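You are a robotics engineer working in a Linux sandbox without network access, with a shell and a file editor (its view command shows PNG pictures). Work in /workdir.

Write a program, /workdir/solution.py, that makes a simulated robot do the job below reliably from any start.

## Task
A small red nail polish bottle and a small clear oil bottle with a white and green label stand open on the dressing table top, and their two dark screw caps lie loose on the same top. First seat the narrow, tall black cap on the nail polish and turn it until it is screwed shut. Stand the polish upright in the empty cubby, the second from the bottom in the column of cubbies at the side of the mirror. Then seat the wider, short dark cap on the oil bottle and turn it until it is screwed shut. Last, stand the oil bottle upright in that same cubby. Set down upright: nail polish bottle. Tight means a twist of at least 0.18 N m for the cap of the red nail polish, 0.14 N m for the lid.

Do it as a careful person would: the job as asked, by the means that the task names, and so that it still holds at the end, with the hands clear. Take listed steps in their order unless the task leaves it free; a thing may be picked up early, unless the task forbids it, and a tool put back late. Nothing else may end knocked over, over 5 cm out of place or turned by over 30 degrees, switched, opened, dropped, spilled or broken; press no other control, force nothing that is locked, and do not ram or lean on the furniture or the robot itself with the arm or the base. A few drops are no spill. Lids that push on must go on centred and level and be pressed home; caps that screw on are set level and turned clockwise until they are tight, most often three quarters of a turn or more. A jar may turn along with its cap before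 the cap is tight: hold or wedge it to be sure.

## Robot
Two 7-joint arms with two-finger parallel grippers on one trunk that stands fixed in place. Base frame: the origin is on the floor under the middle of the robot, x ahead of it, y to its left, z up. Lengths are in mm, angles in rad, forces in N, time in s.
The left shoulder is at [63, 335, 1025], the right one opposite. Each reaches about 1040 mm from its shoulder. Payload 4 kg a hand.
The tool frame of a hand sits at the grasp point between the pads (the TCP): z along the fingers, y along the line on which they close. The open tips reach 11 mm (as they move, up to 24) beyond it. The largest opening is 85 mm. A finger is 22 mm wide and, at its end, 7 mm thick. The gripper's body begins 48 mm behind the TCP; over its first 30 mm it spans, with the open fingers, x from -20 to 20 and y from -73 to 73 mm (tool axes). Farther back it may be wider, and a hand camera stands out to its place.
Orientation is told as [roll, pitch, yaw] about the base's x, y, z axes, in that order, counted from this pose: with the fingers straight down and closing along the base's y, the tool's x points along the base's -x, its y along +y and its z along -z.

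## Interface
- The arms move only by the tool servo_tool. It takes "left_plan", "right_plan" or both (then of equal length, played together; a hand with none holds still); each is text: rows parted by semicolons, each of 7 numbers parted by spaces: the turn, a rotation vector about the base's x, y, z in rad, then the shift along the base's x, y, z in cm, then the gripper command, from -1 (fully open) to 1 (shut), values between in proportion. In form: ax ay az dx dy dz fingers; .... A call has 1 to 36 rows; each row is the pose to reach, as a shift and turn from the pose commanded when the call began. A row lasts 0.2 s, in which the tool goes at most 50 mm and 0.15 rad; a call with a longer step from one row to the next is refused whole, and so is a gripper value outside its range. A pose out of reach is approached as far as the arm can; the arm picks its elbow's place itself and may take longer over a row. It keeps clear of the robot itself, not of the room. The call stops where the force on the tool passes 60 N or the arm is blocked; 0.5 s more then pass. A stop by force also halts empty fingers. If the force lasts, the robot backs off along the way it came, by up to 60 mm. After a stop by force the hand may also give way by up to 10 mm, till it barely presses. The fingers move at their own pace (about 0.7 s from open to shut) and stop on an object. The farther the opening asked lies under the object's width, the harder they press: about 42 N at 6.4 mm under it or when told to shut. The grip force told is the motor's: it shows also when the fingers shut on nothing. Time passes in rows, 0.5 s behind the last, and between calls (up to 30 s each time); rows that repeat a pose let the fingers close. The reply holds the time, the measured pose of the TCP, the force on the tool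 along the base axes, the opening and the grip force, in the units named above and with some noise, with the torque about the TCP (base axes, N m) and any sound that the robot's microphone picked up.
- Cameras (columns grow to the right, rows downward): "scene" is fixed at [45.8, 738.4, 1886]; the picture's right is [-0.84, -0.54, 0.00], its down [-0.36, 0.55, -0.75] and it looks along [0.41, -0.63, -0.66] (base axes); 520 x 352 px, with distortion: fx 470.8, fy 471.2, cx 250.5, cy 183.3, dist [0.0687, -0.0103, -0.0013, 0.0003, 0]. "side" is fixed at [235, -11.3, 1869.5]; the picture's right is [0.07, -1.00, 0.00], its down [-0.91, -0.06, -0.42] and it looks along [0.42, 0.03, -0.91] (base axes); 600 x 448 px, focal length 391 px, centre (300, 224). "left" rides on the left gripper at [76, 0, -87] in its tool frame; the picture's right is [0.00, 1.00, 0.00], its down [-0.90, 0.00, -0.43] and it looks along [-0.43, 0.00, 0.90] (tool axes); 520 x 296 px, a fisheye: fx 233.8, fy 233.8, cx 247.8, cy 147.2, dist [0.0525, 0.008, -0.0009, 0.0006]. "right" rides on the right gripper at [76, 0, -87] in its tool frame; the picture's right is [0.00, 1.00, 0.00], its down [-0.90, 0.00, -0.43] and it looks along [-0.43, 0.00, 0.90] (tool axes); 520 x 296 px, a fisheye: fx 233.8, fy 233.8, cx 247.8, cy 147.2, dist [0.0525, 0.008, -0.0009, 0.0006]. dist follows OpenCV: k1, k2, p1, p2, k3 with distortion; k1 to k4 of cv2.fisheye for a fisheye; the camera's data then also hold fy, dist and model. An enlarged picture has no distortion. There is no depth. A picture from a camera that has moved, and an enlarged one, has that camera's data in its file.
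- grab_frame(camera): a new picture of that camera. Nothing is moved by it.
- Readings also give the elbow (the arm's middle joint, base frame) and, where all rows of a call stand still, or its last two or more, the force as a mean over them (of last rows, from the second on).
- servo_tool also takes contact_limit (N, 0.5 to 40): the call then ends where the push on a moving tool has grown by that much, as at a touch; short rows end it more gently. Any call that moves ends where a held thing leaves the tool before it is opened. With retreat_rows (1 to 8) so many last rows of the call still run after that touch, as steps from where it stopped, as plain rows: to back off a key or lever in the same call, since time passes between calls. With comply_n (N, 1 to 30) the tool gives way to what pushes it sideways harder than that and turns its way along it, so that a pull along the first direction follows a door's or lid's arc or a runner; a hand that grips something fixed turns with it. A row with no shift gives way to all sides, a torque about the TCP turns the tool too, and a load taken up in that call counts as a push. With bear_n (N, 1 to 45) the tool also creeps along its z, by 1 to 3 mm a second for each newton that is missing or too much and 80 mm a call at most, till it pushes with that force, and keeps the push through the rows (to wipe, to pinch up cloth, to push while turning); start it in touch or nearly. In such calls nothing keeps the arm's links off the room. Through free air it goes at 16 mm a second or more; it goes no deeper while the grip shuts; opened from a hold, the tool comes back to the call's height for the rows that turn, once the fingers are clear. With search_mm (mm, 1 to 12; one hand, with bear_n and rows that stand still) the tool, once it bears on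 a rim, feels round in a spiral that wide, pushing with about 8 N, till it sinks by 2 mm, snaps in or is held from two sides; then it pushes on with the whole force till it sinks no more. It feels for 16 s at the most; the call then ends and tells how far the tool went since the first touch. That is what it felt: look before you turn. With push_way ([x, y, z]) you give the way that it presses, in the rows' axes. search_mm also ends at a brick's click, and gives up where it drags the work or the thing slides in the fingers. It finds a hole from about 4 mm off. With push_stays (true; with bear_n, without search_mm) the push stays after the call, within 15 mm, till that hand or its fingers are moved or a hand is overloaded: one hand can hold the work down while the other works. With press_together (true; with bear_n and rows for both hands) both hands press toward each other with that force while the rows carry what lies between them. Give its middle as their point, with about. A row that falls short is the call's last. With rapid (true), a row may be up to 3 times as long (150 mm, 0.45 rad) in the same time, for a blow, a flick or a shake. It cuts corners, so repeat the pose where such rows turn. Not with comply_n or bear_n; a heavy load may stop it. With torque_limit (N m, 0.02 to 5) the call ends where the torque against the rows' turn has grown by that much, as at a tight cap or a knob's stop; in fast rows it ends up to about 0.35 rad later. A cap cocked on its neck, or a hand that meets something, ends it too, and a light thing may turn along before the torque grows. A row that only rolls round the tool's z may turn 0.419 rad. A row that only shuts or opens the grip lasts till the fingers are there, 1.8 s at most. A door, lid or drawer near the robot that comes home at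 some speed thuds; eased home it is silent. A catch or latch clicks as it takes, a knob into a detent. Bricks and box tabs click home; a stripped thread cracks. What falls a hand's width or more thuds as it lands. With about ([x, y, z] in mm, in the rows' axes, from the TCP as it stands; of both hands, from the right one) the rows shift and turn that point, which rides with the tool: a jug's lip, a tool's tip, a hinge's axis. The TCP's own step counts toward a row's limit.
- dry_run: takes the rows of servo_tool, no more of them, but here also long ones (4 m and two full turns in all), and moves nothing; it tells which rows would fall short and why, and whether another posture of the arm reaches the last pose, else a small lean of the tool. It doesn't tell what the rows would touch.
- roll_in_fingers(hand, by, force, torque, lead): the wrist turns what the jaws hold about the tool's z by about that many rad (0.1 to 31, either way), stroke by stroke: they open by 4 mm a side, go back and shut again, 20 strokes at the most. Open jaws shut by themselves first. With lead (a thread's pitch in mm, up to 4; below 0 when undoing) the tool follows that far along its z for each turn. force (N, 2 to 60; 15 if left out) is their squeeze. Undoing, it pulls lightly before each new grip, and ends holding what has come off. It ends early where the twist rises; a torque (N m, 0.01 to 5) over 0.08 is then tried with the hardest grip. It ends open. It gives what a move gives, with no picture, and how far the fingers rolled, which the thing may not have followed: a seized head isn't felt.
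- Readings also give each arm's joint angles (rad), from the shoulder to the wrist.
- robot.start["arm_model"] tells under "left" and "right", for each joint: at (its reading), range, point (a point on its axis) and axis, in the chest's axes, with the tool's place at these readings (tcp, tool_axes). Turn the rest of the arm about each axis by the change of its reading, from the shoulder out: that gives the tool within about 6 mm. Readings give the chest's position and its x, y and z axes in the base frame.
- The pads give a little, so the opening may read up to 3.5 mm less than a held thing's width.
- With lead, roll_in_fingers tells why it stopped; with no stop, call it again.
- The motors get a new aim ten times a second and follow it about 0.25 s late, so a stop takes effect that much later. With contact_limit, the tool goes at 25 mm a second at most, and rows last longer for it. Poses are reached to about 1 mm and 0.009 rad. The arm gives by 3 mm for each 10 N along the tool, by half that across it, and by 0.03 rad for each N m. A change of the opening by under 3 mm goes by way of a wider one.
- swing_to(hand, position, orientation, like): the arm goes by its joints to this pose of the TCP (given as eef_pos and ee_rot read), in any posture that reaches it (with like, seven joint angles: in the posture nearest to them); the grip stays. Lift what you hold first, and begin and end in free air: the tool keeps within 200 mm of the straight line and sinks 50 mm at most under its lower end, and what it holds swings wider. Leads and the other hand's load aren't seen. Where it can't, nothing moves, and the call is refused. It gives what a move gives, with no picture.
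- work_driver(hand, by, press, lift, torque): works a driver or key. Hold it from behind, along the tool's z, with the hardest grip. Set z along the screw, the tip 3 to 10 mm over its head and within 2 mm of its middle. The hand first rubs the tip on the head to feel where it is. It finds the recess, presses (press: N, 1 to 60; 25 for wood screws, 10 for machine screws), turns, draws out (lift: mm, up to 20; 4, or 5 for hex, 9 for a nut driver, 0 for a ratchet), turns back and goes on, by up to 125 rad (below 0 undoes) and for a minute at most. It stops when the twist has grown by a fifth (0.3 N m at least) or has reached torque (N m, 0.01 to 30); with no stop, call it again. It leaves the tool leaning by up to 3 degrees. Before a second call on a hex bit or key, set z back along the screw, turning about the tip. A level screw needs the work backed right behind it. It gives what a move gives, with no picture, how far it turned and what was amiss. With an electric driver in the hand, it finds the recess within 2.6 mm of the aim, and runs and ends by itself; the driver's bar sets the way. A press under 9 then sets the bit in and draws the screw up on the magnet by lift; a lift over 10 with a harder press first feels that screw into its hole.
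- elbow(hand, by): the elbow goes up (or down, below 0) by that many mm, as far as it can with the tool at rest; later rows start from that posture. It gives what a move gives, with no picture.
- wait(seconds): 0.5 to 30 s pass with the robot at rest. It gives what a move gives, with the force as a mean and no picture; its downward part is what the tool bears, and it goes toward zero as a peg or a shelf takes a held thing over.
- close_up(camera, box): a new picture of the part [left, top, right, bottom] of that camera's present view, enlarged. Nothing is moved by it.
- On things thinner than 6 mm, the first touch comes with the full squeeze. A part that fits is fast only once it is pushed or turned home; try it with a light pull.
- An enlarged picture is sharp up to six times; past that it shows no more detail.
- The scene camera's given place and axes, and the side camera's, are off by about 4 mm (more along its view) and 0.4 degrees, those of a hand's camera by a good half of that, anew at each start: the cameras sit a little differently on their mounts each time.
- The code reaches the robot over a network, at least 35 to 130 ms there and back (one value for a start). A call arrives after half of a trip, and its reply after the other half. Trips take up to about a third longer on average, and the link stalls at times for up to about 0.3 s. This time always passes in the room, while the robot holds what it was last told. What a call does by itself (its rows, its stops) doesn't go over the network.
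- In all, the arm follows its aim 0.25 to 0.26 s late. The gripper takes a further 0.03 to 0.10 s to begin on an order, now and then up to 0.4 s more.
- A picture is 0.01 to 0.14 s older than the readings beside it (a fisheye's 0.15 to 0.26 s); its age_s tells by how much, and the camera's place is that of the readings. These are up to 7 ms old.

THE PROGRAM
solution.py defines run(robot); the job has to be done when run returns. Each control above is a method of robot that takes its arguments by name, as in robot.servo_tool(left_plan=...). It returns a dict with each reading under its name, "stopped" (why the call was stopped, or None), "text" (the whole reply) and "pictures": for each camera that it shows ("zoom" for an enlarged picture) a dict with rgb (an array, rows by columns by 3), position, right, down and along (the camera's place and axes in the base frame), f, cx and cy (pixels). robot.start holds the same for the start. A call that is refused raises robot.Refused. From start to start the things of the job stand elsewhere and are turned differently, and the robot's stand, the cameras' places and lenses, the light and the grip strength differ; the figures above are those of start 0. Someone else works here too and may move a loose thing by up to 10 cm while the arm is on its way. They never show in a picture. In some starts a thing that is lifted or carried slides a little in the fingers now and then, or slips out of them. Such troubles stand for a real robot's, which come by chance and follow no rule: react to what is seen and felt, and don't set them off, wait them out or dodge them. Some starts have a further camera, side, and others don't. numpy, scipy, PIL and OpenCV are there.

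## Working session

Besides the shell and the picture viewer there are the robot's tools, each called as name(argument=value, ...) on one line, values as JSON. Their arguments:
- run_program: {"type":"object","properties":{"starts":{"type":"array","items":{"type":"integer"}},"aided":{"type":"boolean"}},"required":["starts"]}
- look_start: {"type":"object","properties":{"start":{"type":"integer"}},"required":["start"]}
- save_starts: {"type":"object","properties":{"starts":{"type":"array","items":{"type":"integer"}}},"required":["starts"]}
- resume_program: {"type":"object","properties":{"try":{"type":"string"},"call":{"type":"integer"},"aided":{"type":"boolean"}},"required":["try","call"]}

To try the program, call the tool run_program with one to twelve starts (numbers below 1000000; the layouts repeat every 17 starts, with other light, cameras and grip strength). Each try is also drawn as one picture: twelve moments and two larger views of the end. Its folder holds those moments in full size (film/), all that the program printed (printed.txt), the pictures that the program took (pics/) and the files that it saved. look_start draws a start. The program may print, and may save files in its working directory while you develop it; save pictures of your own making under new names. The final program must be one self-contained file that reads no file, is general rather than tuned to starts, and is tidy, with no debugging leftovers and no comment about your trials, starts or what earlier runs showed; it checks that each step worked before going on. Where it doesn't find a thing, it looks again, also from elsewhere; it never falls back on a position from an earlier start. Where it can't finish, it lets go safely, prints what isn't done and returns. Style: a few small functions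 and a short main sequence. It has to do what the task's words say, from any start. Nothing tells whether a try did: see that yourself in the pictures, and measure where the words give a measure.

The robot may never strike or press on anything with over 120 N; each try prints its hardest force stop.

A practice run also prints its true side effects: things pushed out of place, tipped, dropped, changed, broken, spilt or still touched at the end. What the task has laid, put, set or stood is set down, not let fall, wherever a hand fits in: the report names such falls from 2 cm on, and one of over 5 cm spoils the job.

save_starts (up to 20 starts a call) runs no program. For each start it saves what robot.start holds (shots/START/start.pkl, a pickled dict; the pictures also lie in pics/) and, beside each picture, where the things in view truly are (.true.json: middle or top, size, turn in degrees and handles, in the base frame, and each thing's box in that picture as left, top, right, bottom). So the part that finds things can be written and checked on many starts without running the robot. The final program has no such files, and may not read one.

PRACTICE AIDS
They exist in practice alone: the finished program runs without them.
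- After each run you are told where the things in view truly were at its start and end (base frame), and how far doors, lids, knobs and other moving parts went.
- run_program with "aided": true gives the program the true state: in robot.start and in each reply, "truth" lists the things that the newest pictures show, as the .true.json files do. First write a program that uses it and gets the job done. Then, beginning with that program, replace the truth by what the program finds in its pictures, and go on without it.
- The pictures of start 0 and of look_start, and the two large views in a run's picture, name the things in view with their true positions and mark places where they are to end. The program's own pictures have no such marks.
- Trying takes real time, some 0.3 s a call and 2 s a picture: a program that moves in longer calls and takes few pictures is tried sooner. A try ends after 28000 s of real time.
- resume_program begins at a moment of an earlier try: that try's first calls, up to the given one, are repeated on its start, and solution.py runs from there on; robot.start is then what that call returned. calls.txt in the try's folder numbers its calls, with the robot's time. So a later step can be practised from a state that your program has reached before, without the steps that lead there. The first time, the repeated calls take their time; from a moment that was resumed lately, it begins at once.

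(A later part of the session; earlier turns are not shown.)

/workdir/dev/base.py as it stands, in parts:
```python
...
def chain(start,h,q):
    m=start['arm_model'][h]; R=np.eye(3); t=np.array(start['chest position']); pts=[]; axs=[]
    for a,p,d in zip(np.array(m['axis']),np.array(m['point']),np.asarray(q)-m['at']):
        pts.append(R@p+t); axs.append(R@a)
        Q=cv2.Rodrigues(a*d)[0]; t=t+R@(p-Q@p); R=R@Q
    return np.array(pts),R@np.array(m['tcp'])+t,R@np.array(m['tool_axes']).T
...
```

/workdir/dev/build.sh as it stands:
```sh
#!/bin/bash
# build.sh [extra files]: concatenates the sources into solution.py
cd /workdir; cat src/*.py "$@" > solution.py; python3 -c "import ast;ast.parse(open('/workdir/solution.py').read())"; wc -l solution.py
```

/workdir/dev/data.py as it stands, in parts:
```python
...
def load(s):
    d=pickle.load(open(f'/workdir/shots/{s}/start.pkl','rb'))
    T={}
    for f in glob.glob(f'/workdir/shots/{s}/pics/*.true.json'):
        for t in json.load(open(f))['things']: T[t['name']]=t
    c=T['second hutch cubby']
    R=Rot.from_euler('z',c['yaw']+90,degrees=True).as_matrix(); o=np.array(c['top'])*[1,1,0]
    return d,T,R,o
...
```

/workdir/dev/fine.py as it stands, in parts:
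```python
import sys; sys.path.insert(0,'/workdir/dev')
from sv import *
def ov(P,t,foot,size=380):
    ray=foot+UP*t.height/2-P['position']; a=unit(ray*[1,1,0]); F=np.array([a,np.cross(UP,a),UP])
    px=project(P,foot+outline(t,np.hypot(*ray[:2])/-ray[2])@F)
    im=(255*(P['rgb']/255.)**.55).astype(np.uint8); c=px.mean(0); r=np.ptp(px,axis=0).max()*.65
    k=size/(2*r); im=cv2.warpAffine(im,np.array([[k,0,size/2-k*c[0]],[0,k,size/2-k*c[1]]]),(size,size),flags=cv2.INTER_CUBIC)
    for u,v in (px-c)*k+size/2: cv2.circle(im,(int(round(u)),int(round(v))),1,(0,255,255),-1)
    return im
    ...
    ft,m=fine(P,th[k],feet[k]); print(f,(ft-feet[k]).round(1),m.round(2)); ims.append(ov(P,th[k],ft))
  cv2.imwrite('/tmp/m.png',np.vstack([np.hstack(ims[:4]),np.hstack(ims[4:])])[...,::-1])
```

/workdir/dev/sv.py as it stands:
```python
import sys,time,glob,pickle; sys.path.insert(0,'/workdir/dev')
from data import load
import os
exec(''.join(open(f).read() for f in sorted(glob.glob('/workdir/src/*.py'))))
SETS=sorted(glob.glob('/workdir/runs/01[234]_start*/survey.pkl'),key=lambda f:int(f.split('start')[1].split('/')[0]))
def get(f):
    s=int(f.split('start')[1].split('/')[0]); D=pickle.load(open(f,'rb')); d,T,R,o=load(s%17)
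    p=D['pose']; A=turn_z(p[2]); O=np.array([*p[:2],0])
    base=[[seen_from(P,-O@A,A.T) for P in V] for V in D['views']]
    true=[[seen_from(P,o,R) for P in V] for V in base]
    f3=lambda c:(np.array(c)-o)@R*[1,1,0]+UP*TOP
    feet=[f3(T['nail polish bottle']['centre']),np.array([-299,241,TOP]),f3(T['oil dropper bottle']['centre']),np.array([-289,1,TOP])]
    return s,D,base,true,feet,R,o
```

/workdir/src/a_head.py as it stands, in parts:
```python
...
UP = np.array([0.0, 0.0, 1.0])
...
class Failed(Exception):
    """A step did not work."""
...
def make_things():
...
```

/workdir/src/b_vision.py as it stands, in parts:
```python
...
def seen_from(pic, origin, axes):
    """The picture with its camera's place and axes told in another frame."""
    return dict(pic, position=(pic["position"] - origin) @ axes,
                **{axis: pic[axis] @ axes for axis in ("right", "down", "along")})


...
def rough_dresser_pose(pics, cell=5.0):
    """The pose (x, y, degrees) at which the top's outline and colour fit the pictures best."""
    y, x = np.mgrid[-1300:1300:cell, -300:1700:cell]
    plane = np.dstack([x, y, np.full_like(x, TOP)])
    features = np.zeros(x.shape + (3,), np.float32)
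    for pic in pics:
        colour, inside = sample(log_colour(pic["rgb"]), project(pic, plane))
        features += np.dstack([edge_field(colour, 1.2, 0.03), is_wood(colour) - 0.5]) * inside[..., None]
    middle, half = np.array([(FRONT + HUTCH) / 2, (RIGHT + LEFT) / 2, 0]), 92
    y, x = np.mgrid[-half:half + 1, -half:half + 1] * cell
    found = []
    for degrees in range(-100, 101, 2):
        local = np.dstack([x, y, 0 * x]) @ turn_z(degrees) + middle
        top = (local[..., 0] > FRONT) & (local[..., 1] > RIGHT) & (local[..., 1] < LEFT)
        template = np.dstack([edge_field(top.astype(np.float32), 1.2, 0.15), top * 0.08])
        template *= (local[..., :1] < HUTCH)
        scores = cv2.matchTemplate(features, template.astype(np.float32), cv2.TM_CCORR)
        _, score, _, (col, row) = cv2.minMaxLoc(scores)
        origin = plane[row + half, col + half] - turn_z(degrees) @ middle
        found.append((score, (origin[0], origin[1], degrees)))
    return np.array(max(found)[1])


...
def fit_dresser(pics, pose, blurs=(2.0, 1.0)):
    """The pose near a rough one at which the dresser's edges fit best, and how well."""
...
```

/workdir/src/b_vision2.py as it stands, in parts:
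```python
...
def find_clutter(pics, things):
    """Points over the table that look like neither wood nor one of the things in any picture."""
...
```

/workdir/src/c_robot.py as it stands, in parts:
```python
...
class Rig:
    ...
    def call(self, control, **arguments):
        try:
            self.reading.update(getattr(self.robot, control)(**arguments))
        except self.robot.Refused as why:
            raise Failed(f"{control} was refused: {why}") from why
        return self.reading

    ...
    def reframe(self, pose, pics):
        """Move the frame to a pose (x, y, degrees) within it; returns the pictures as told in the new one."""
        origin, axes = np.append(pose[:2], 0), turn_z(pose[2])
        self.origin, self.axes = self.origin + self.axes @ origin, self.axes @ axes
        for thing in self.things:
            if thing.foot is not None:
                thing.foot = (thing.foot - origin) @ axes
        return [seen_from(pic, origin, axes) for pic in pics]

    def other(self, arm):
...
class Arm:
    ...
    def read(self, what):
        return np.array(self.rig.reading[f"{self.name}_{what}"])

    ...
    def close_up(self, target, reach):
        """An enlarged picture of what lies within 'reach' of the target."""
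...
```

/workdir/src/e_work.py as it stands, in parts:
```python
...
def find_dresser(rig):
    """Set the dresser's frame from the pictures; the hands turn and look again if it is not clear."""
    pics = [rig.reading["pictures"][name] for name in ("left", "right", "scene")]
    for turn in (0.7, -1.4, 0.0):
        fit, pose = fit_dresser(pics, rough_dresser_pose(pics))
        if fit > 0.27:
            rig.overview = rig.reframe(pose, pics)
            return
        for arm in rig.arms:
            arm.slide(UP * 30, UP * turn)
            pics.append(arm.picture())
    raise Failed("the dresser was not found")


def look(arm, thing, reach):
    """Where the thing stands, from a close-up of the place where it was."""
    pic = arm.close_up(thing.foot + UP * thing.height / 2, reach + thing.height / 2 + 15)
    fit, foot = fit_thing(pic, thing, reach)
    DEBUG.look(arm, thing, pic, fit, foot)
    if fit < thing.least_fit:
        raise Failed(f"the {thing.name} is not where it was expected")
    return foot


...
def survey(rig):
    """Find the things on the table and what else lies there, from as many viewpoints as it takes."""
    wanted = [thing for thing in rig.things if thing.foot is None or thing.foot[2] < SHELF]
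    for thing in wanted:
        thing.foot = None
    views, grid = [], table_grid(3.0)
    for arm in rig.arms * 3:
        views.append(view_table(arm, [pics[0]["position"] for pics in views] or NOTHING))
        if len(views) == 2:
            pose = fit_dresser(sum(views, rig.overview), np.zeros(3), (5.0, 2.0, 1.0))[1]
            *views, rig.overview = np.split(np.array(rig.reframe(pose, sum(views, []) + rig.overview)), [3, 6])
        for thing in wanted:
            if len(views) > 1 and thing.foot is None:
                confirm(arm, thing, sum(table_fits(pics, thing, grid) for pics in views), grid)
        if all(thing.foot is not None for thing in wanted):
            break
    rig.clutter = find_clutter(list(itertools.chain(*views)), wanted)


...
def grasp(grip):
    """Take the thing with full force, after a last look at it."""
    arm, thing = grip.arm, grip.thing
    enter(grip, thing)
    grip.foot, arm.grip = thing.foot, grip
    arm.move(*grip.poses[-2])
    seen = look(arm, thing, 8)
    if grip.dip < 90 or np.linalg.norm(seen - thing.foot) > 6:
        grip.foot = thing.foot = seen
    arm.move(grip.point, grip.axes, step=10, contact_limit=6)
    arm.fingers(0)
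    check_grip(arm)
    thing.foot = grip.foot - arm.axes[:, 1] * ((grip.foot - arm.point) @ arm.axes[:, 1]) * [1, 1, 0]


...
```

run_program(starts=[13], aided=true)

```text
start 13: the program crashed; ended at 89 s after 42 calls; force stops 0; side effects: none; picture: runs/015_start13/film.png
truly, at the start (base frame, mm): nail polish bottle middle [670.0, 25.0, 769.0], turned 114.0 degrees; second hutch cubby top [734.0, -212.0, 1078.0], turned -135.0 degrees; oil dropper bottle middle [471.0, -41.0, 790.0], turned 20.0 degrees; hair spray can middle [707.0, -269.0, 1377.0], turned -135.0 degrees; lid middle [707.0, -269.0, 1444.0], turned -135.0 degrees
truly, at the end (base frame, mm): nail polish bottle middle [580.0, 46.0, 769.0], turned 86.0 degrees; second hutch cubby top [734.0, -212.0, 1078.0], turned -135.0 degrees; oil dropper bottle middle [471.0, -41.0, 790.0], turned 20.0 degrees; hand cream tube middle [709.0, -214.0, 977.0], turned -115.0 degrees; tube cap middle [709.0, -214.0, 913.0], turned -115.0 degrees; lotion cap middle [754.0, -134.0, 1024.0], turned -95.0 degrees; body lotion bottle middle [754.0, -134.0, 965.0], turned -95.0 degrees; used tissue middle [686.0, -232.0, 765.0], its own corners [[663.0, -286.0, 757.0], [726.0, -258.0, 750.0], [694.0, -207.0, 750.0], [634.0, -210.0, 750.0]], 46% lying open; lid middle [530.0, -7.0, 759.0], turned -135.0 degrees; shampoo cap middle [824.0, -94.0, 1048.0], turned -75.0 degrees; hair spray can middle [707.0, -269.0, 1377.0], turned -135.0 degrees; shampoo bottle middle [824.0, -94.0, 975.0], turned -75.0 degrees; conditioner cap middle [861.0, -130.0, 1048.0], turned -75.0 degrees; perfume cap middle [817.0, -47.0, 928.0], turned -135.0 degrees; conditioner bottle middle [861.0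, -130.0, 975.0], turned -75.0 degrees; miniature perfume bottle middle [817.0, -47.0, 916.0], turned -135.0 degrees
truly, parts that move: upper dressing table drawer slides from 0 (shut) to 265 (open) mm: 0 at the start, 0 to 0 on the way, 0 at the end; hair pin case lid turns from 0 (shut) to 115 (open) degrees: -0 at the start, -0 to -0 on the way, -0 at the end; lower dressing table drawer slides from 0 (shut) to 265 (open) mm: 0 at the start, 0 to 0 on the way, 0 at the end; water spray pump slides from 0 (shut) to 5 (open) mm: -0 at the start, -0 to -0 on the way, -0 at the end
Trying again: the right hand does not hold the nail polish.
Traceback (most recent call last):
  File "solution.py", line 1031, in run
    attempt(rig, *steps[name])
    ~~~~~~~^^^^^^^^^^^^^^^^^^^
  File "solution.py", line 1009, in attempt
    survey(rig)
    ~~~~~~^^^^^
  File "solution.py", line 790, in survey
    pose = fit_dresser(sum(views, rig.overview), np.zeros(3), (5.0, 2.0, 1.0))[1]
                       ~~~^^^^^^^^^^^^^^^^^^^^^
TypeError: unsupported operand type(s) for +: 'dict' and 'dict'
```

```bash
cd /workdir; cat runs/015_start13/log.txt; cat > dev/looks.py <<'E'
import sys; sys.path.insert(0,'/workdir/dev')
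from fine import *
d=sys.argv[1]; sel=[int(a) for a in sys.argv[2:]]; ims=[]
for f in sorted(glob.glob(d+'/look*.pkl')):
    k=int(f.split('look')[-1][:-4])
    if sel and k not in sel: continue
    P,name,prof,old,foot,fit,T=pickle.load(open(f,'rb')); t=[t for t in make_things() if t.name==name][0]; t.profile=prof
    im=ov(P,t,foot,250); cv2.putText(im,f'{k} {fit:.2f}',(2,14),0,.5,(255,255,0)); ims.append(im)
ims+=[0*ims[0]]*(-len(ims)%6)
cv2.imwrite('/tmp/m.png',np.vstack([np.hstack(ims[i:i+6]) for i in range(0,len(ims),6)])[...,::-1])
E
python3 dev/looks.py runs/015_start13; tail -22 runs/015_start13/calls.txt | cut -c1-200
```

```text
#14 29s r33 look0 right nail polish 0.853 [-210.2, 126.6, 750.0] moved [-2.2, -0.4] err [0.82, 0.62] 769.000 0
#15 29s r35 look1 right tall cap 0.806 [-297.2, 246.6, 750.0] moved [-2.2, 2.6]
#16 29s r38 look2 right oil bottle 0.664 [-305.2, -63.0, 750.0] moved [-1.2, -1.0] err [0.61, -1.97] 790.000 0
#17 29s r41 look3 right short cap 0.660 [-286.6, 3.2, 750.0] moved [-0.6, -0.8] err [1.27, -1.46] 759.000 0
#17 29s r42 carry nail polish <right [-210.  127.] h90 d25 b-1> <right [-319.  142.] h60 d25 b-1>
#21 46s r48 look4 right nail polish 0.869 [-211.4, 125.8, 750.0] moved [-1.2, -0.8] err [-0.38, -0.18] 769.000 0
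#23 47s r50 look5 right nail polish 0.768 [-219.2, 122.4, 750.0] moved [-7.8, -3.4] err [42.14, 26.62] 769.000 0
#25 52s r53 FAILED the right hand does not hold the nail polish ['screw_shut', 'arrange', 'carry', 'grasp', 'check_grip']
21 45.9 s close_up
22 47.3 s servo_tool
23 47.4 s close_up
24 50.2 s servo_tool
25 51.6 s servo_tool
26 53.0 s servo_tool
27 54.5 s servo_tool
28 56.3 s servo_tool
29 57.8 s swing_to
30 61.0 s swing_to
31 64.2 s swing_to
32 67.4 s swing_to
33 68.7 s swing_to
34 77.0 s swing_to
35 77.1 s close_up
36 77.2 s close_up
37 77.2 s close_up
38 85.4 s swing_to
39 88.5 s swing_to
40 88.6 s close_up
41 88.7 s close_up
42 88.7 s close_up
```

View /tmp/m.png

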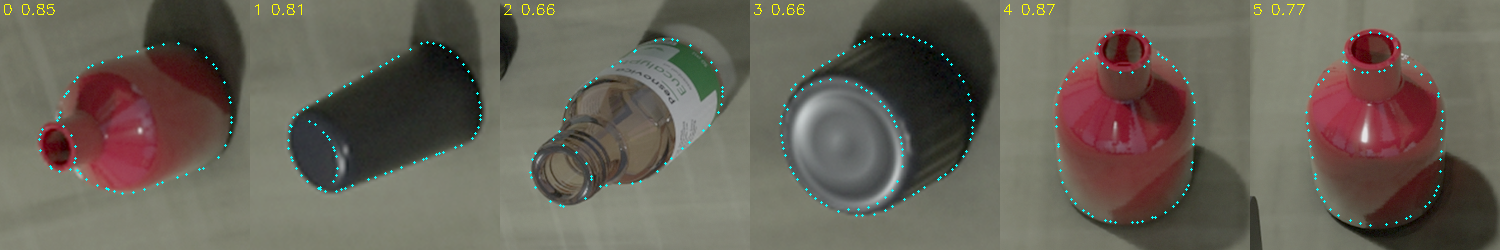

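```bash
cd /workdir; python3 - <<'E'
w=open('src/e_work.py').read()
w=w.replace('''            pose = fit_dresser(sum(views, rig.overview), np.zeros(3), (5.0, 2.0, 1.0))[1]
            *views, rig.overview = np.split(np.array(rig.reframe(pose, sum(views, []) + rig.overview)), [3, 6])
''','''            pics = sum(views, rig.overview)
            rig.reframe(fit_dresser(pics, np.zeros(3), (5.0, 2.0, 1.0))[1], pics)
''')
w=w.replace('''            rig.overview = rig.reframe(pose, pics)
''','''            rig.overview = [dict(pic) for pic in pics]
            rig.reframe(pose, rig.overview)
''')
w=w.replace('''    rig.clutter = find_clutter(list(itertools.chain(*views)), wanted)''','''    rig.clutter = find_clutter(sum(views, []), wanted)''')
w=w.replace('''    seen = look(arm, thing, 8)
    if grip.dip < 90 or np.linalg.norm(seen - thing.foot) > 6:
        grip.foot = thing.foot = seen
''','''    seen = look(arm, thing, 8)
    if np.linalg.norm(seen - thing.foot) > 6:
        raise Failed(f"the {thing.name} has moved")
    if grip.dip < 90:
        grip.foot = seen
''')
w=w.replace('''    pic = arm.close_up(thing.foot + UP * thing.height / 2, reach''','''    arm.rig.call("wait", seconds=0.5)  # a picture is older than its readings, so the hand must be at rest
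    pic = arm.close_up(thing.foot + UP * thing.height / 2, reach''')
open('src/e_work.py','w').write(w)
r=open('src/c_robot.py').read()
r=r.replace('''; returns the pictures as told in the new one."""''',''', and tell the things and pictures in it."""''')
r=r.replace('''        return [seen_from(pic, origin, axes) for pic in pics]
''','''        for pic in pics:
            pic.update(seen_from(pic, origin, axes))
''')
open('src/c_robot.py','w').write(r)
E
dev/build.sh dev/debug.py
```

```text
1085 solution.py
```

run_program(starts=[13], aided=true)

```text
start 13: the program ran to its end; ended at 512 s after 279 calls; force stops 0; side effects: nail polish tipped; picture: runs/016_start13/film.png
truly, at the start (base frame, mm): nail polish bottle middle [670.0, 25.0, 769.0], turned 114.0 degrees; second hutch cubby top [734.0, -212.0, 1078.0], turned -135.0 degrees; oil dropper bottle middle [471.0, -41.0, 790.0], turned 20.0 degrees; hair spray can middle [707.0, -269.0, 1377.0], turned -135.0 degrees; lid middle [707.0, -269.0, 1444.0], turned -135.0 degrees
truly, at the end (base frame, mm): nail polish bottle middle [750.0, -166.0, 1090.0], turned 71.0 degrees; second hutch cubby top [734.0, -212.0, 1078.0], turned -135.0 degrees; oil dropper bottle middle [684.0, -216.0, 1118.0], turned 72.0 degrees; lid middle [684.0, -216.0, 1153.0], turned 30.0 degrees; cap of the red nail polish middle [775.0, -175.0, 1087.0], turned 99.0 degrees; lotion cap middle [754.0, -134.0, 1024.0], turned -95.0 degrees; hand cream tube middle [709.0, -214.0, 977.0], turned -115.0 degrees; shampoo cap middle [824.0, -94.0, 1048.0], turned -75.0 degrees; body lotion bottle middle [754.0, -134.0, 965.0], turned -95.0 degrees; conditioner cap middle [861.0, -130.0, 1048.0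], turned -75.0 degrees; tube cap middle [709.0, -214.0, 913.0], turned -115.0 degrees; hair spray can middle [707.0, -269.0, 1377.0], turned -135.0 degrees; shampoo bottle middle [824.0, -94.0, 975.0], turned -75.0 degrees; water spray pump middle [880.0, -43.0, 1045.0], slid to -0.0 (shut 0.0, open 5.0); conditioner bottle middle [861.0, -130.0, 975.0], turned -75.0 degrees; perfume cap middle [817.0, -47.0, 928.0], turned -135.0 degrees
truly, parts that move: upper dressing table drawer slides from 0 (shut) to 265 (open) mm: 0 at the start, 0 to 0 on the way, 0 at the end; hair pin case lid turns from 0 (shut) to 115 (open) degrees: -0 at the start, -0 to -0 on the way, -0 at the end; white roller drum turns from 0 (shut) to 360 (open) degrees: -1.6 at the start, -1.6 to -1.6 on the way, -1.6 at the end; lower dressing table drawer slides from 0 (shut) to 265 (open) mm: 0 at the start, 0 to 0 on the way, 0 at the end; wide dressing table drawer slides from 0 (shut) to 265 (open) mm: 0 at the start, 0 to 0 on the way, 0 at the end; water spray pump slides from 0 (shut) to 5 (open) mm: -0 at the start, -0 to -0 on the way, -0 at the end
Trying again: the right hand was stopped: stopped in row 7 (right hand): the held thing left the tool; the commanded pose is now the measured one.
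```

```bash
cd /workdir; cat runs/016_start13/log.txt; python3 dev/looks.py runs/016_start13
```

```text
#15 33s r28 look0 right nail polish 0.833 [-211.0, 127.2, 750.0] moved [0.0, 0.2] err [1.45, 1.04] 769.000 0
#17 35s r31 look1 right tall cap 0.819 [-297.6, 246.8, 750.0] moved [-2.6, 2.8]
#19 38s r34 look2 right oil bottle 0.664 [-306.8, -62.4, 750.0] moved [0.2, -0.4] err [1.04, -1.86] 790.000 0
#21 40s r37 look3 right short cap 0.646 [-288.0, 3.6, 750.0] moved [-2.0, -0.4] err [1.69, -1.49] 759.000 0
#21 40s r38 carry nail polish <right [-211.  127.] h90 d25 b-1> <right [-319.  142.] h60 d25 b-1>
#26 50s r45 look4 right nail polish 0.861 [-213.6, 126.8, 750.0] moved [-2.6, -0.4] err [-1.15, 0.64] 769.000 0
#29 53s r47 look5 right nail polish 0.781 [-212.8, 128.4, 750.0] moved [0.8, 1.6] err [-0.35, 2.24] 769.000 0
#33 60s r54    elbow off right 98.136 [1.22, 1.03, 0.43, 1.85, -0.73, -0.68, -0.1]
#34 68s r60    elbow off right 97.158 [1.21, 1.09, 0.41, 1.83, -0.72, -0.71, -0.13]
#34 68s r60 touch False 26.968
#35 76s r67    elbow off right 96.884 [1.21, 1.14, 0.39, 1.81, -0.72, -0.74, -0.15]
#35 76s r67 touch False 1.968
#36 78s r70    elbow off right 96.498 [1.2, 1.15, 0.39, 1.81, -0.72, -0.74, -0.15]
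#36 78s r70 touch True -1.432
#37 79s r72    elbow off right 96.895 [1.2, 1.15, 0.39, 1.81, -0.72, -0.74, -0.16]
#38 81s r73    elbow off right 93.080 [1.28, 1.08, 0.38, 1.96, -0.76, -0.81, -0.17]
#39 82s r74    elbow off right 89.987 [1.38, 0.87, 0.42, 2.09, -0.83, -0.76, -0.07]
#41 84s r75 look6 right nail polish 0.777 [-319.6, 140.4, 750.0] moved [-0.6, -1.6] err [-0.48, 0.03] 769.000 0
#41 84s r76 plan <right [-320.  140.] h30 d10 b-1> <left [-320.  140.] h30 d90 b1> <left [-298.  247.] h30 d90 b1>
#42 85s r77    elbow off right 90.050 [1.38, 0.88, 0.42, 2.09, -0.83, -0.76, -0.07]
#45 89s r80 look7 right nail polish 0.799 [-318.8, 140.0, 750.0] moved [0.8, -0.4] err [0.32, -0.37] 769.000 0
#48 92s r83 look8 right nail polish 0.803 [-318.0, 140.8, 750.0] moved [0.8, 0.8] err [1.12, 0.43] 769.000 0
#55 103s r95 look9 left nail polish 0.611 [-318.13, 142.86, 750.0] moved [0.6, 0.8] err [2.39, 1.07] 770.000 1
#58 108s r102 look10 left nail polish 0.603 [-319.13, 140.06, 750.0] moved [-1.0, -2.8] err [1.39, -1.73] 770.000 1
#58 108s r102 offset [1.37, 1.61]
#58 108s r102 in holder [-16.67, -0.58, 14.53]
#62 114s r109 look11 left tall cap 0.689 [-295.6, 247.2, 750.0] moved [2.0, 0.4] err [2.26, 1.62] 764.000 0
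#65 119s r115 look12 left tall cap 0.684 [-296.2, 243.8, 750.0] moved [-0.6, -3.4] err [1.66, -1.78] 764.000 0
#65 119s r115 offset [1.87, 1.58]
#68 122s r119 look13 left tall cap 0.737 [-294.81, 245.4, 750.0] moved [2.8, -0.4] err [3.05, -0.17] 764.000 0
#70 126s r124 in hand [-0.26, -0.0, 33.3]
#74 134s r135 touch True 4.110
#75 135s r137 touch True 4.110
#76 145s r152    stopped: stopped in row 3 (left hand): it sank and bears again, or is held from two sides; the commanded pose is now the measured one
#76 145s r152 seat 2.500 [-0.08, 0.17, -4.58] 0.023 stopped in row 3 (left hand): it sank and bears again, or is held from two sides; the commanded pose is now the measured one
#77 149s r159 stroke False [0.74, -0.6, 1.53] [-0.18, 0.04, 0.02] 17.2
#81 159s r173 stroke False [1.15, -1.02, -2.37] [-0.09, 0.09, 0.01] 17.3
#85 168s r188    stopped: stopped in row 12 (left hand): the torque grew by the amount asked; the commanded pose is now the measured one
#85 168s r188 stroke True [0.71, -0.63, -0.97] [-0.01, 0.03, -0.11] 17.5
#95 181s r204 twist 0.227 [1.1, 1.5, 0.1] 39.1
#102 188s r215 twist 0.263 [-1.6, 0.6, 0.2] 38.6
#108 197s r224 done screw the nail polish shut
#108 197s r225 carry nail polish <right [-320.  142.] h60 d25 b-1> <right [-27.  45.] h30 d25 b-1>
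#114 207s r235 look14 right nail polish 0.717 [-322.05, 144.17, 750.0] moved [-2.0, 2.2] err [0.59, 1.65] 769.000 0
#117 210s r237 look15 right nail polish 0.738 [-320.85, 145.97, 750.0] moved [1.2, 1.8] err [1.79, 3.45] 769.000 0
#121 217s r244    stopped: stopped in row 7 (right hand): the held thing left the tool; the commanded pose is now the measured one
#121 217s r244 FAILED the right hand was stopped: stopped in row 7 (right hand): the held thing left the tool; the commanded pose is now the measured one ['shelve', 'carry', 'follow', 'move']
#138 254s r280 look16 right nail polish 0.265 [-263.4, 171.6, 750.0] moved [1.6, -0.4] err [-1.81, -1.46] 762.000 97
#140 255s r282 look17 right nail polish 0.340 [-63.8, 294.4, 750.0] moved [3.2, -9.6] err [197.79, 121.34] 762.000 97
#142 256s r283 look18 right nail polish 0.272 [-66.2, 240.2, 750.0] moved [0.8, -0.8] err [195.39, 67.14] 762.000 97
#144 259s r287 look19 right oil bottle 0.597 [-309.2, -57.0, 750.0] moved [0.8, -1.0] err [-0.21, 0.6] 790.000 0
#146 262s r291 look20 right short cap 0.685 [-290.2, 9.6, 750.0] moved [1.8, -0.4]
#153 272s r302 look21 left nail polish 0.335 [-260.2, 166.2, 750.0] moved [4.8, -2.8] err [1.39, -6.86] 762.000 97
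#155 274s r304 look22 left nail polish 0.379 [-52.6, 318.6, 750.0] moved [8.4, 5.6] err [208.99, 145.54] 762.000 97
#157 275s r306 look23 left nail polish 0.320 [-58.0, 406.8, 750.0] moved [3.0, 3.8] err [203.59, 233.74] 762.000 97
#165 289s r319 look24 right nail polish 0.463 [-267.2, 163.2, 750.0] moved [-2.2, -2.8] err [-5.61, -9.86] 762.000 97
#165 289s r319 carry nail polish <right [-267.  163.] h60 d25 b-1> <right [-27.  45.] h30 d25 b-1>
#170 298s r326 look25 right nail polish 0.553 [-265.8, 167.0, 750.0] moved [1.4, 3.8] err [-4.21, -6.06] 762.000 97
#173 300s r328 look26 right nail polish 0.539 [-265.2, 168.0, 750.0] moved [0.6, 1.0] err [-3.61, -5.06] 762.000 97
#179 320s r347 touch True -0.332
#184 325s r351 look27 right nail polish 0.564 [-26.4, 46.2, 1078.0] moved [0.6, 1.2] err [-4.41, -1.56] 1090.000 97
#184 325s r351 done stand the nail polish in the cubby
#184 325s r352 plan <right [-309.  -57.] h0 d10 b-1> <left [-309.  -57.] h0 d90 b1> <left [-290.   10.] h30 d90 b1>
#189 332s r358 look28 right oil bottle 0.629 [-311.0, -57.6, 750.0] moved [-1.8, -0.6] err [-2.01, -0.0] 790.000 0
#192 335s r361 look29 right oil bottle 0.607 [-310.0, -57.6, 750.0] moved [1.0, 0.0] err [-1.01, -0.0] 790.000 0
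#199 346s r372 look30 left oil bottle 0.549 [-307.0, -57.81, 750.0] moved [3.0, 0.8] err [2.7, 0.48] 790.000 0
#202 351s r378 look31 left oil bottle 0.577 [-308.8, -60.01, 750.0] moved [-1.8, -2.2] err [0.9, -1.72] 790.000 0
#202 351s r378 offset [1.55, 1.27]
#202 351s r378 in holder [-25.75, -0.37, 17.63]
#206 359s r388 look32 left short cap 0.705 [-288.2, 10.0, 750.0] moved [2.0, 0.4] err [2.3, 2.06] 759.000 0
#209 364s r394 look33 left short cap 0.713 [-288.4, 6.4, 750.0] moved [-0.2, -3.6] err [2.1, -1.54] 759.000 0
#209 364s r394 offset [2.13, 1.4]
#212 367s r398 look34 left short cap 0.768 [-287.5, 8.3, 750.0] moved [2.6, 0.0] err [3.0, 0.36] 759.000 0
#214 371s r402 in hand [0.31, 0.0, 26.5]
#218 384s r419 touch True -7.199
#218 384s r419 seat 2.500 [-0.06, -0.49, -11.2] -0.003 stopped in row 29 (left hand): the force on the tool changed by as much as was asked; the commanded pose now lies on the row's line, as far along as the tool got
#219 387s r425    elbow off left 87.310 [0.47, 0.83, -0.49, 1.38, 0.42, 1.04, 0.52]
#219 387s r425 stroke False [-0.55, -0.31, 0.21] [0.01, 0.17, 0.01] 23.5
#220 388s r427    elbow off left 87.255 [0.47, 0.83, -0.49, 1.38, 0.42, 1.04, 0.52]
#223 396s r440    elbow off left 84.396 [0.47, 0.83, -0.48, 1.38, 0.4, 1.03, 0.53]
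#223 396s r440 stroke False [0.49, -0.93, -0.79] [0.06, 0.08, -0.01] 23.3
#224 398s r442    elbow off left 84.754 [0.47, 0.83, -0.48, 1.38, 0.4, 1.03, 0.53]
#227 406s r455    stopped: stopped in row 13 (left hand): the torque grew by the amount asked; the commanded pose is now the measured one
#227 406s r455    elbow off left 66.715 [0.53, 0.81, -0.38, 1.38, 0.32, 1.01, 0.25]
#227 406s r455 stroke True [1.27, -1.08, -1.99] [0.04, -0.02, -0.07] 23.8
#228 407s r456    elbow off left 66.144 [0.53, 0.81, -0.38, 1.38, 0.32, 1.01, 0.25]
#237 419s r472 twist 0.165 [0.3, 0.2, 0.0] 38.8
#244 426s r481 twist 0.213 [0.2, -0.4, 0.7] 38.3
#250 434s r491 done screw the oil bottle shut
#250 434s r492 carry oil bottle <left [-309.  -58.] h-60 d25 b-1> <left [-27. -35.] h-15 d25 b-1>
#265 487s r539 look35 left oil bottle 0.637 [-308.8, -59.81, 750.0] moved [0.2, -1.8] err [0.89, -2.93] 790.000 0
#268 490s r543 look36 left oil bottle 0.654 [-308.8, -60.21, 750.0] moved [0.0, -0.4] err [0.89, -3.33] 790.000 0
#274 507s r562 touch True 0.947
#279 512s r567 look37 left oil bottle 0.680 [-31.0, -36.0, 1078.0] moved [-4.0, -1.0] err [3.32, -1.88] 1118.000 0
#279 512s r567 done stand the oil bottle in the cubby
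#279 512s r567 end
```

```bash
cd /workdir && ls && wc -l src/*.py dev/*.py && cat src/a_head.py src/b_vision.py
```

```text
dev
pics
runs
shots
solution.py
src
start0
  102 src/a_head.py
  104 src/b_vision.py
   78 src/b_vision2.py
  131 src/c_robot.py
  316 src/d_plan.py
  310 src/e_work.py
   79 dev/base.py
   21 dev/data.py
   44 dev/debug.py
   21 dev/e1.py
   17 dev/e2.py
   26 dev/e3.py
   40 dev/e4.py
   14 dev/e5.py
   17 dev/e6.py
   13 dev/e7.py
   30 dev/e8.py
   26 dev/e9.py
   22 dev/fine.py
   10 dev/looks.py
   11 dev/mont.py
   13 dev/sv.py
   11 dev/t_dresser.py
   32 dev/t_plan.py
   30 dev/util.py
   19 dev/x1.py
 1537 total
"""Screw the caps on the nail polish and the oil bottle and stand both in the empty cubby.

Lengths are in mm. All work is done in the dresser's frame: origin on the floor under the
middle of the cubby, x toward the wall, y toward the mirror, z up.
"""
import contextlib
import functools
import itertools
import warnings
from dataclasses import dataclass

import cv2
import numpy as np
from scipy.optimize import minimize
from scipy.spatial import KDTree
from scipy.spatial.distance import cdist
from scipy.spatial.transform import Rotation as Rot

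warnings.filterwarnings("ignore", "Gimbal lock")

UP = np.array([0.0, 0.0, 1.0])
TINTS = np.float32([[0.3, 3, 0], [0.4, -3, -2], [0.3, 0, 2]])  # brightness, redness, blueness
NOTHING = np.empty((0, 3))
FINGERS_DOWN = np.diag([-1.0, 1.0, -1.0])

# The dresser's measures.
TOP, SHELF, CEILING = 750.0, 1078.0, 1284.0
FRONT, HUTCH, WALL = -369.0, -69.0, 71.0
RIGHT, LEFT, HALF_CUBBY = -118.0, 682.0, 102.0
TOP_EDGES = [((FRONT, RIGHT, TOP), (FRONT, LEFT, TOP)),
             ((FRONT, RIGHT, TOP), (HUTCH, RIGHT, TOP)),
             ((FRONT, LEFT, TOP), (HUTCH, LEFT, TOP))]
CUBBY_EDGES = ([((HUTCH, y, 910), (HUTCH, y, 1400)) for y in (RIGHT, -HALF_CUBBY, HALF_CUBBY, -RIGHT)]
               + [((HUTCH, -HALF_CUBBY, z), (HUTCH, HALF_CUBBY, z))
                  for z in (SHELF - 16, SHELF, CEILING, CEILING + 16)])
FURNITURE = np.array([  # boxes, low and high corner
    [(FRONT, RIGHT, 0), (WALL, LEFT, TOP)],
    [(HUTCH, RIGHT, 890), (WALL, LEFT, SHELF)],
    [(HUTCH, RIGHT, CEILING), (WALL, LEFT, 2500)],
    [(HUTCH, HALF_CUBBY, 890), (WALL, LEFT, 2500)],
    [(HUTCH, RIGHT, 0), (WALL, -HALF_CUBBY, 2500)],
    [(HUTCH, LEFT - 16, 0), (WALL, LEFT, 2500)],
    [(WALL - 16, -3000, 0), (3000, 3000, 2500)]]) + [(-14, -14, 0), (14, 14, 0)]

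# The robot's measures.
UPPER_ARM, FOREARM, HAND = 420.8, 314.4, 309.5
JOINT_LOW = np.array([-1.6, -2.19, -3.05, 0.15, -3.05, -2.04, -3.05])
JOINT_HIGH = np.array([1.6, 2.19, 3.05, 2.53, 3.05, 2.04, 3.05])
PARKED = np.array([-0.2, -0.3, 0.0, 1.95, 0.0, 1.45, 0.0])
FINGER_ROW = 180  # the fingers hide a hand camera's picture below it
PAD_DEPTH = 10.0  # from the fingertips to the axis of what they hold
STROKE = 90.0  # degrees that a cap is turned between two grips


class Failed(Exception):
    """A step did not work."""


@dataclass(eq=False)
class Thing:
    """A round thing: its outline as (height, radius), and where its foot is, once seen."""
    name: str
    profile: list
    tint: tuple  # weights of log red, green and blue that set it off from the wood
    least_fit: float  # how well it must fit a close-up
    grip_height: float = 0.0
    neck: float = 0.0  # how much of it goes into the shut cap
    foot: np.ndarray = None

    @property
    def height(self):
        return self.profile[-1][0]

    @property
    def width(self):
        return 2 * max(radius for _, radius in self.profile)

    def surface(self, spacing, sides):
        """Points all over it, from the foot, as (ring, side, 3)."""
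        heights = np.linspace(0, self.height, 2 + int(self.height / spacing))[:, None]
        radii, angles = np.interp(heights, *zip(*self.profile)), np.arange(sides) * 2 * np.pi / sides
        return np.dstack([radii * np.cos(angles), radii * np.sin(angles), heights + 0 * angles])

    @property
    def points(self):
        return self.surface(9, 12).reshape(-1, 3)

    def wear(self, cap):
        """From now on its outline is that with the cap on."""
        edge = self.height - self.neck
        self.profile = ([ring for ring in self.profile if ring[0] < edge]
                        + [(edge + height, radius) for height, radius in cap.profile])


def make_things():
    red, brown, dark = (2, -2, 0), (8, -10, 2), (-4, 0, 1.5)
    polish = [(0, 12.5), (1.5, 13.5), (22, 13.5), (26.5, 11.3), (30, 5), (39, 5)]
    oil = [(0, 14.5), (2, 16), (44, 16), (58, 9.2), (60, 10.6), (62, 9), (79.5, 9)]
    return [Thing("nail polish", polish, red, 0.42, neck=8),
            Thing("tall cap", [(0, 8.8), (26.5, 6.9), (28, 5.6)], dark, 0.42, grip_height=20),
            Thing("oil bottle", oil, brown, 0.33, grip_height=28, neck=14),
            Thing("short cap", [(0, 11.8), (16, 11.6), (18, 10)], dark, 0.42)]


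# ---------------------------------------------------------------- pictures

def unit(v):
    return v / np.linalg.norm(v, axis=-1, keepdims=True)


def turn_z(degrees):
    cos, sin = np.cos(np.radians(degrees)), np.sin(np.radians(degrees))
    return np.array([[cos, -sin, 0], [sin, cos, 0], [0, 0, 1]])


def seen_from(pic, origin, axes):
    """The picture with its camera's place and axes told in another frame."""
    return dict(pic, position=(pic["position"] - origin) @ axes,
                **{axis: pic[axis] @ axes for axis in ("right", "down", "along")})


def project(pic, points):
    """Pixels of points; those behind the camera land far outside the picture."""
    c = (points - pic["position"]) @ np.column_stack([pic["right"], pic["down"], pic["along"]])
    off, depth = np.hypot(c[..., 0], c[..., 1]) + 1e-9, np.maximum(c[..., 2], 1e-3)
    if pic.get("model") == "fisheye":
        radius, k = np.arctan2(off, depth), pic["dist"][:4]
    else:
        radius, k = off / depth, pic.get("dist", [0.0])[:2]
    radius = radius * np.polyval([*k[::-1], 1], np.minimum(radius, 1.6) ** 2)
    return c[..., :2] * (radius / off)[..., None] * pic["f"] + [pic["cx"], pic["cy"]]


def sample(image, pixels):
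    """The image at a grid of pixels, and which of them lie inside it."""
    u, v = np.clip(np.moveaxis(pixels, -1, 0), -9, 9999).astype(np.float32)
    inside = (u > 1) & (v > 1) & (u < image.shape[1] - 2) & (v < image.shape[0] - 2)
    return cv2.remap(image, u, v, cv2.INTER_LINEAR, borderMode=cv2.BORDER_REPLICATE), inside


def log_colour(rgb):
    return np.log(rgb.astype(np.float32) + 6)


def edge_field(image, blur, faint):
    """Per pixel (cos, sin) of twice the edge's angle, scaled toward 1 for edges over 'faint'."""
    image = np.atleast_3d(cv2.GaussianBlur(image, (0, 0), blur))
    gy, gx = np.gradient(image, axis=(0, 1))
    field = np.dstack([(gx * gx - gy * gy).mean(2), 2 * (gx * gy).mean(2)])
    return field / (np.linalg.norm(field, axis=2, keepdims=True) + faint ** 2)


def is_wood(colour):
    red, blue = colour[..., 0] - colour[..., 1], colour[..., 2] - colour[..., 1]
    return (abs(red + 0.04) < 0.2) & (blue < -0.04) & (blue > -0.6)


# ---------------------------------------------------------------- finding the dresser

def rough_dresser_pose(pics, cell=5.0):
    """The pose (x, y, degrees) at which the top's outline and colour fit the pictures best."""
    y, x = np.mgrid[-1300:1300:cell, -300:1700:cell]
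    plane = np.dstack([x, y, np.full_like(x, TOP)])
    features = np.zeros(x.shape + (3,), np.float32)
    for pic in pics:
        colour, inside = sample(log_colour(pic["rgb"]), project(pic, plane))
        features += np.dstack([edge_field(colour, 1.2, 0.03), is_wood(colour) - 0.5]) * inside[..., None]
    middle, half = np.array([(FRONT + HUTCH) / 2, (RIGHT + LEFT) / 2, 0]), 92
    y, x = np.mgrid[-half:half + 1, -half:half + 1] * cell
    found = []
    for degrees in range(-100, 101, 2):
        local = np.dstack([x, y, 0 * x]) @ turn_z(degrees) + middle
        top = (local[..., 0] > FRONT) & (local[..., 1] > RIGHT) & (local[..., 1] < LEFT)
        template = np.dstack([edge_field(top.astype(np.float32), 1.2, 0.15), top * 0.08])
        template *= (local[..., :1] < HUTCH)
        scores = cv2.matchTemplate(features, template.astype(np.float32), cv2.TM_CCORR)
        _, score, _, (col, row) = cv2.minMaxLoc(scores)
        origin = plane[row + half, col + half] - turn_z(degrees) @ middle
        found.append((score, (origin[0], origin[1], degrees)))
    return np.array(max(found)[1])


def edge_agreement(pics, fields, edges, pose):
    """How well edges of the dresser at this pose lie on edges of the pictures, from 0 to 1."""
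    ends = np.array(edges) @ turn_z(pose[2]).T + [pose[0], pose[1], 0]
    points = np.concatenate([np.linspace(a, b, int(np.linalg.norm(b - a) / 6)) for a, b in ends])
    ways = np.concatenate([[unit(b - a)] * int(np.linalg.norm(b - a) / 6) for a, b in ends])
    total = count = 0
    for pic, field in zip(pics, fields):
        pixels = project(pic, points)
        dx, dy = unit(project(pic, points + ways) - pixels + 1e-9).T
        seen, inside = sample(field, pixels[None])
        total += ((seen[0, :, 0] * (dy * dy - dx * dx) - seen[0, :, 1] * 2 * dx * dy) * inside).sum()
        count += inside.sum()
    return total / (count + 100)


def fit_dresser(pics, pose, blurs=(2.0, 1.0)):
    """The pose near a rough one at which the dresser's edges fit best, and how well."""
    for blur in blurs:
        fields = [edge_field(log_colour(pic["rgb"]), blur, 0.08 / blur) for pic in pics]
        simplex = pose + np.vstack([np.zeros(3), np.diag([2, 2, 0.3]) * blur])
        best = minimize(lambda p: -edge_agreement(pics, fields, TOP_EDGES + CUBBY_EDGES, p), pose,
                        method="Nelder-Mead", options=dict(initial_simplex=simplex, xatol=0.05))
        pose = best.x
    return -best.fun, pose
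```

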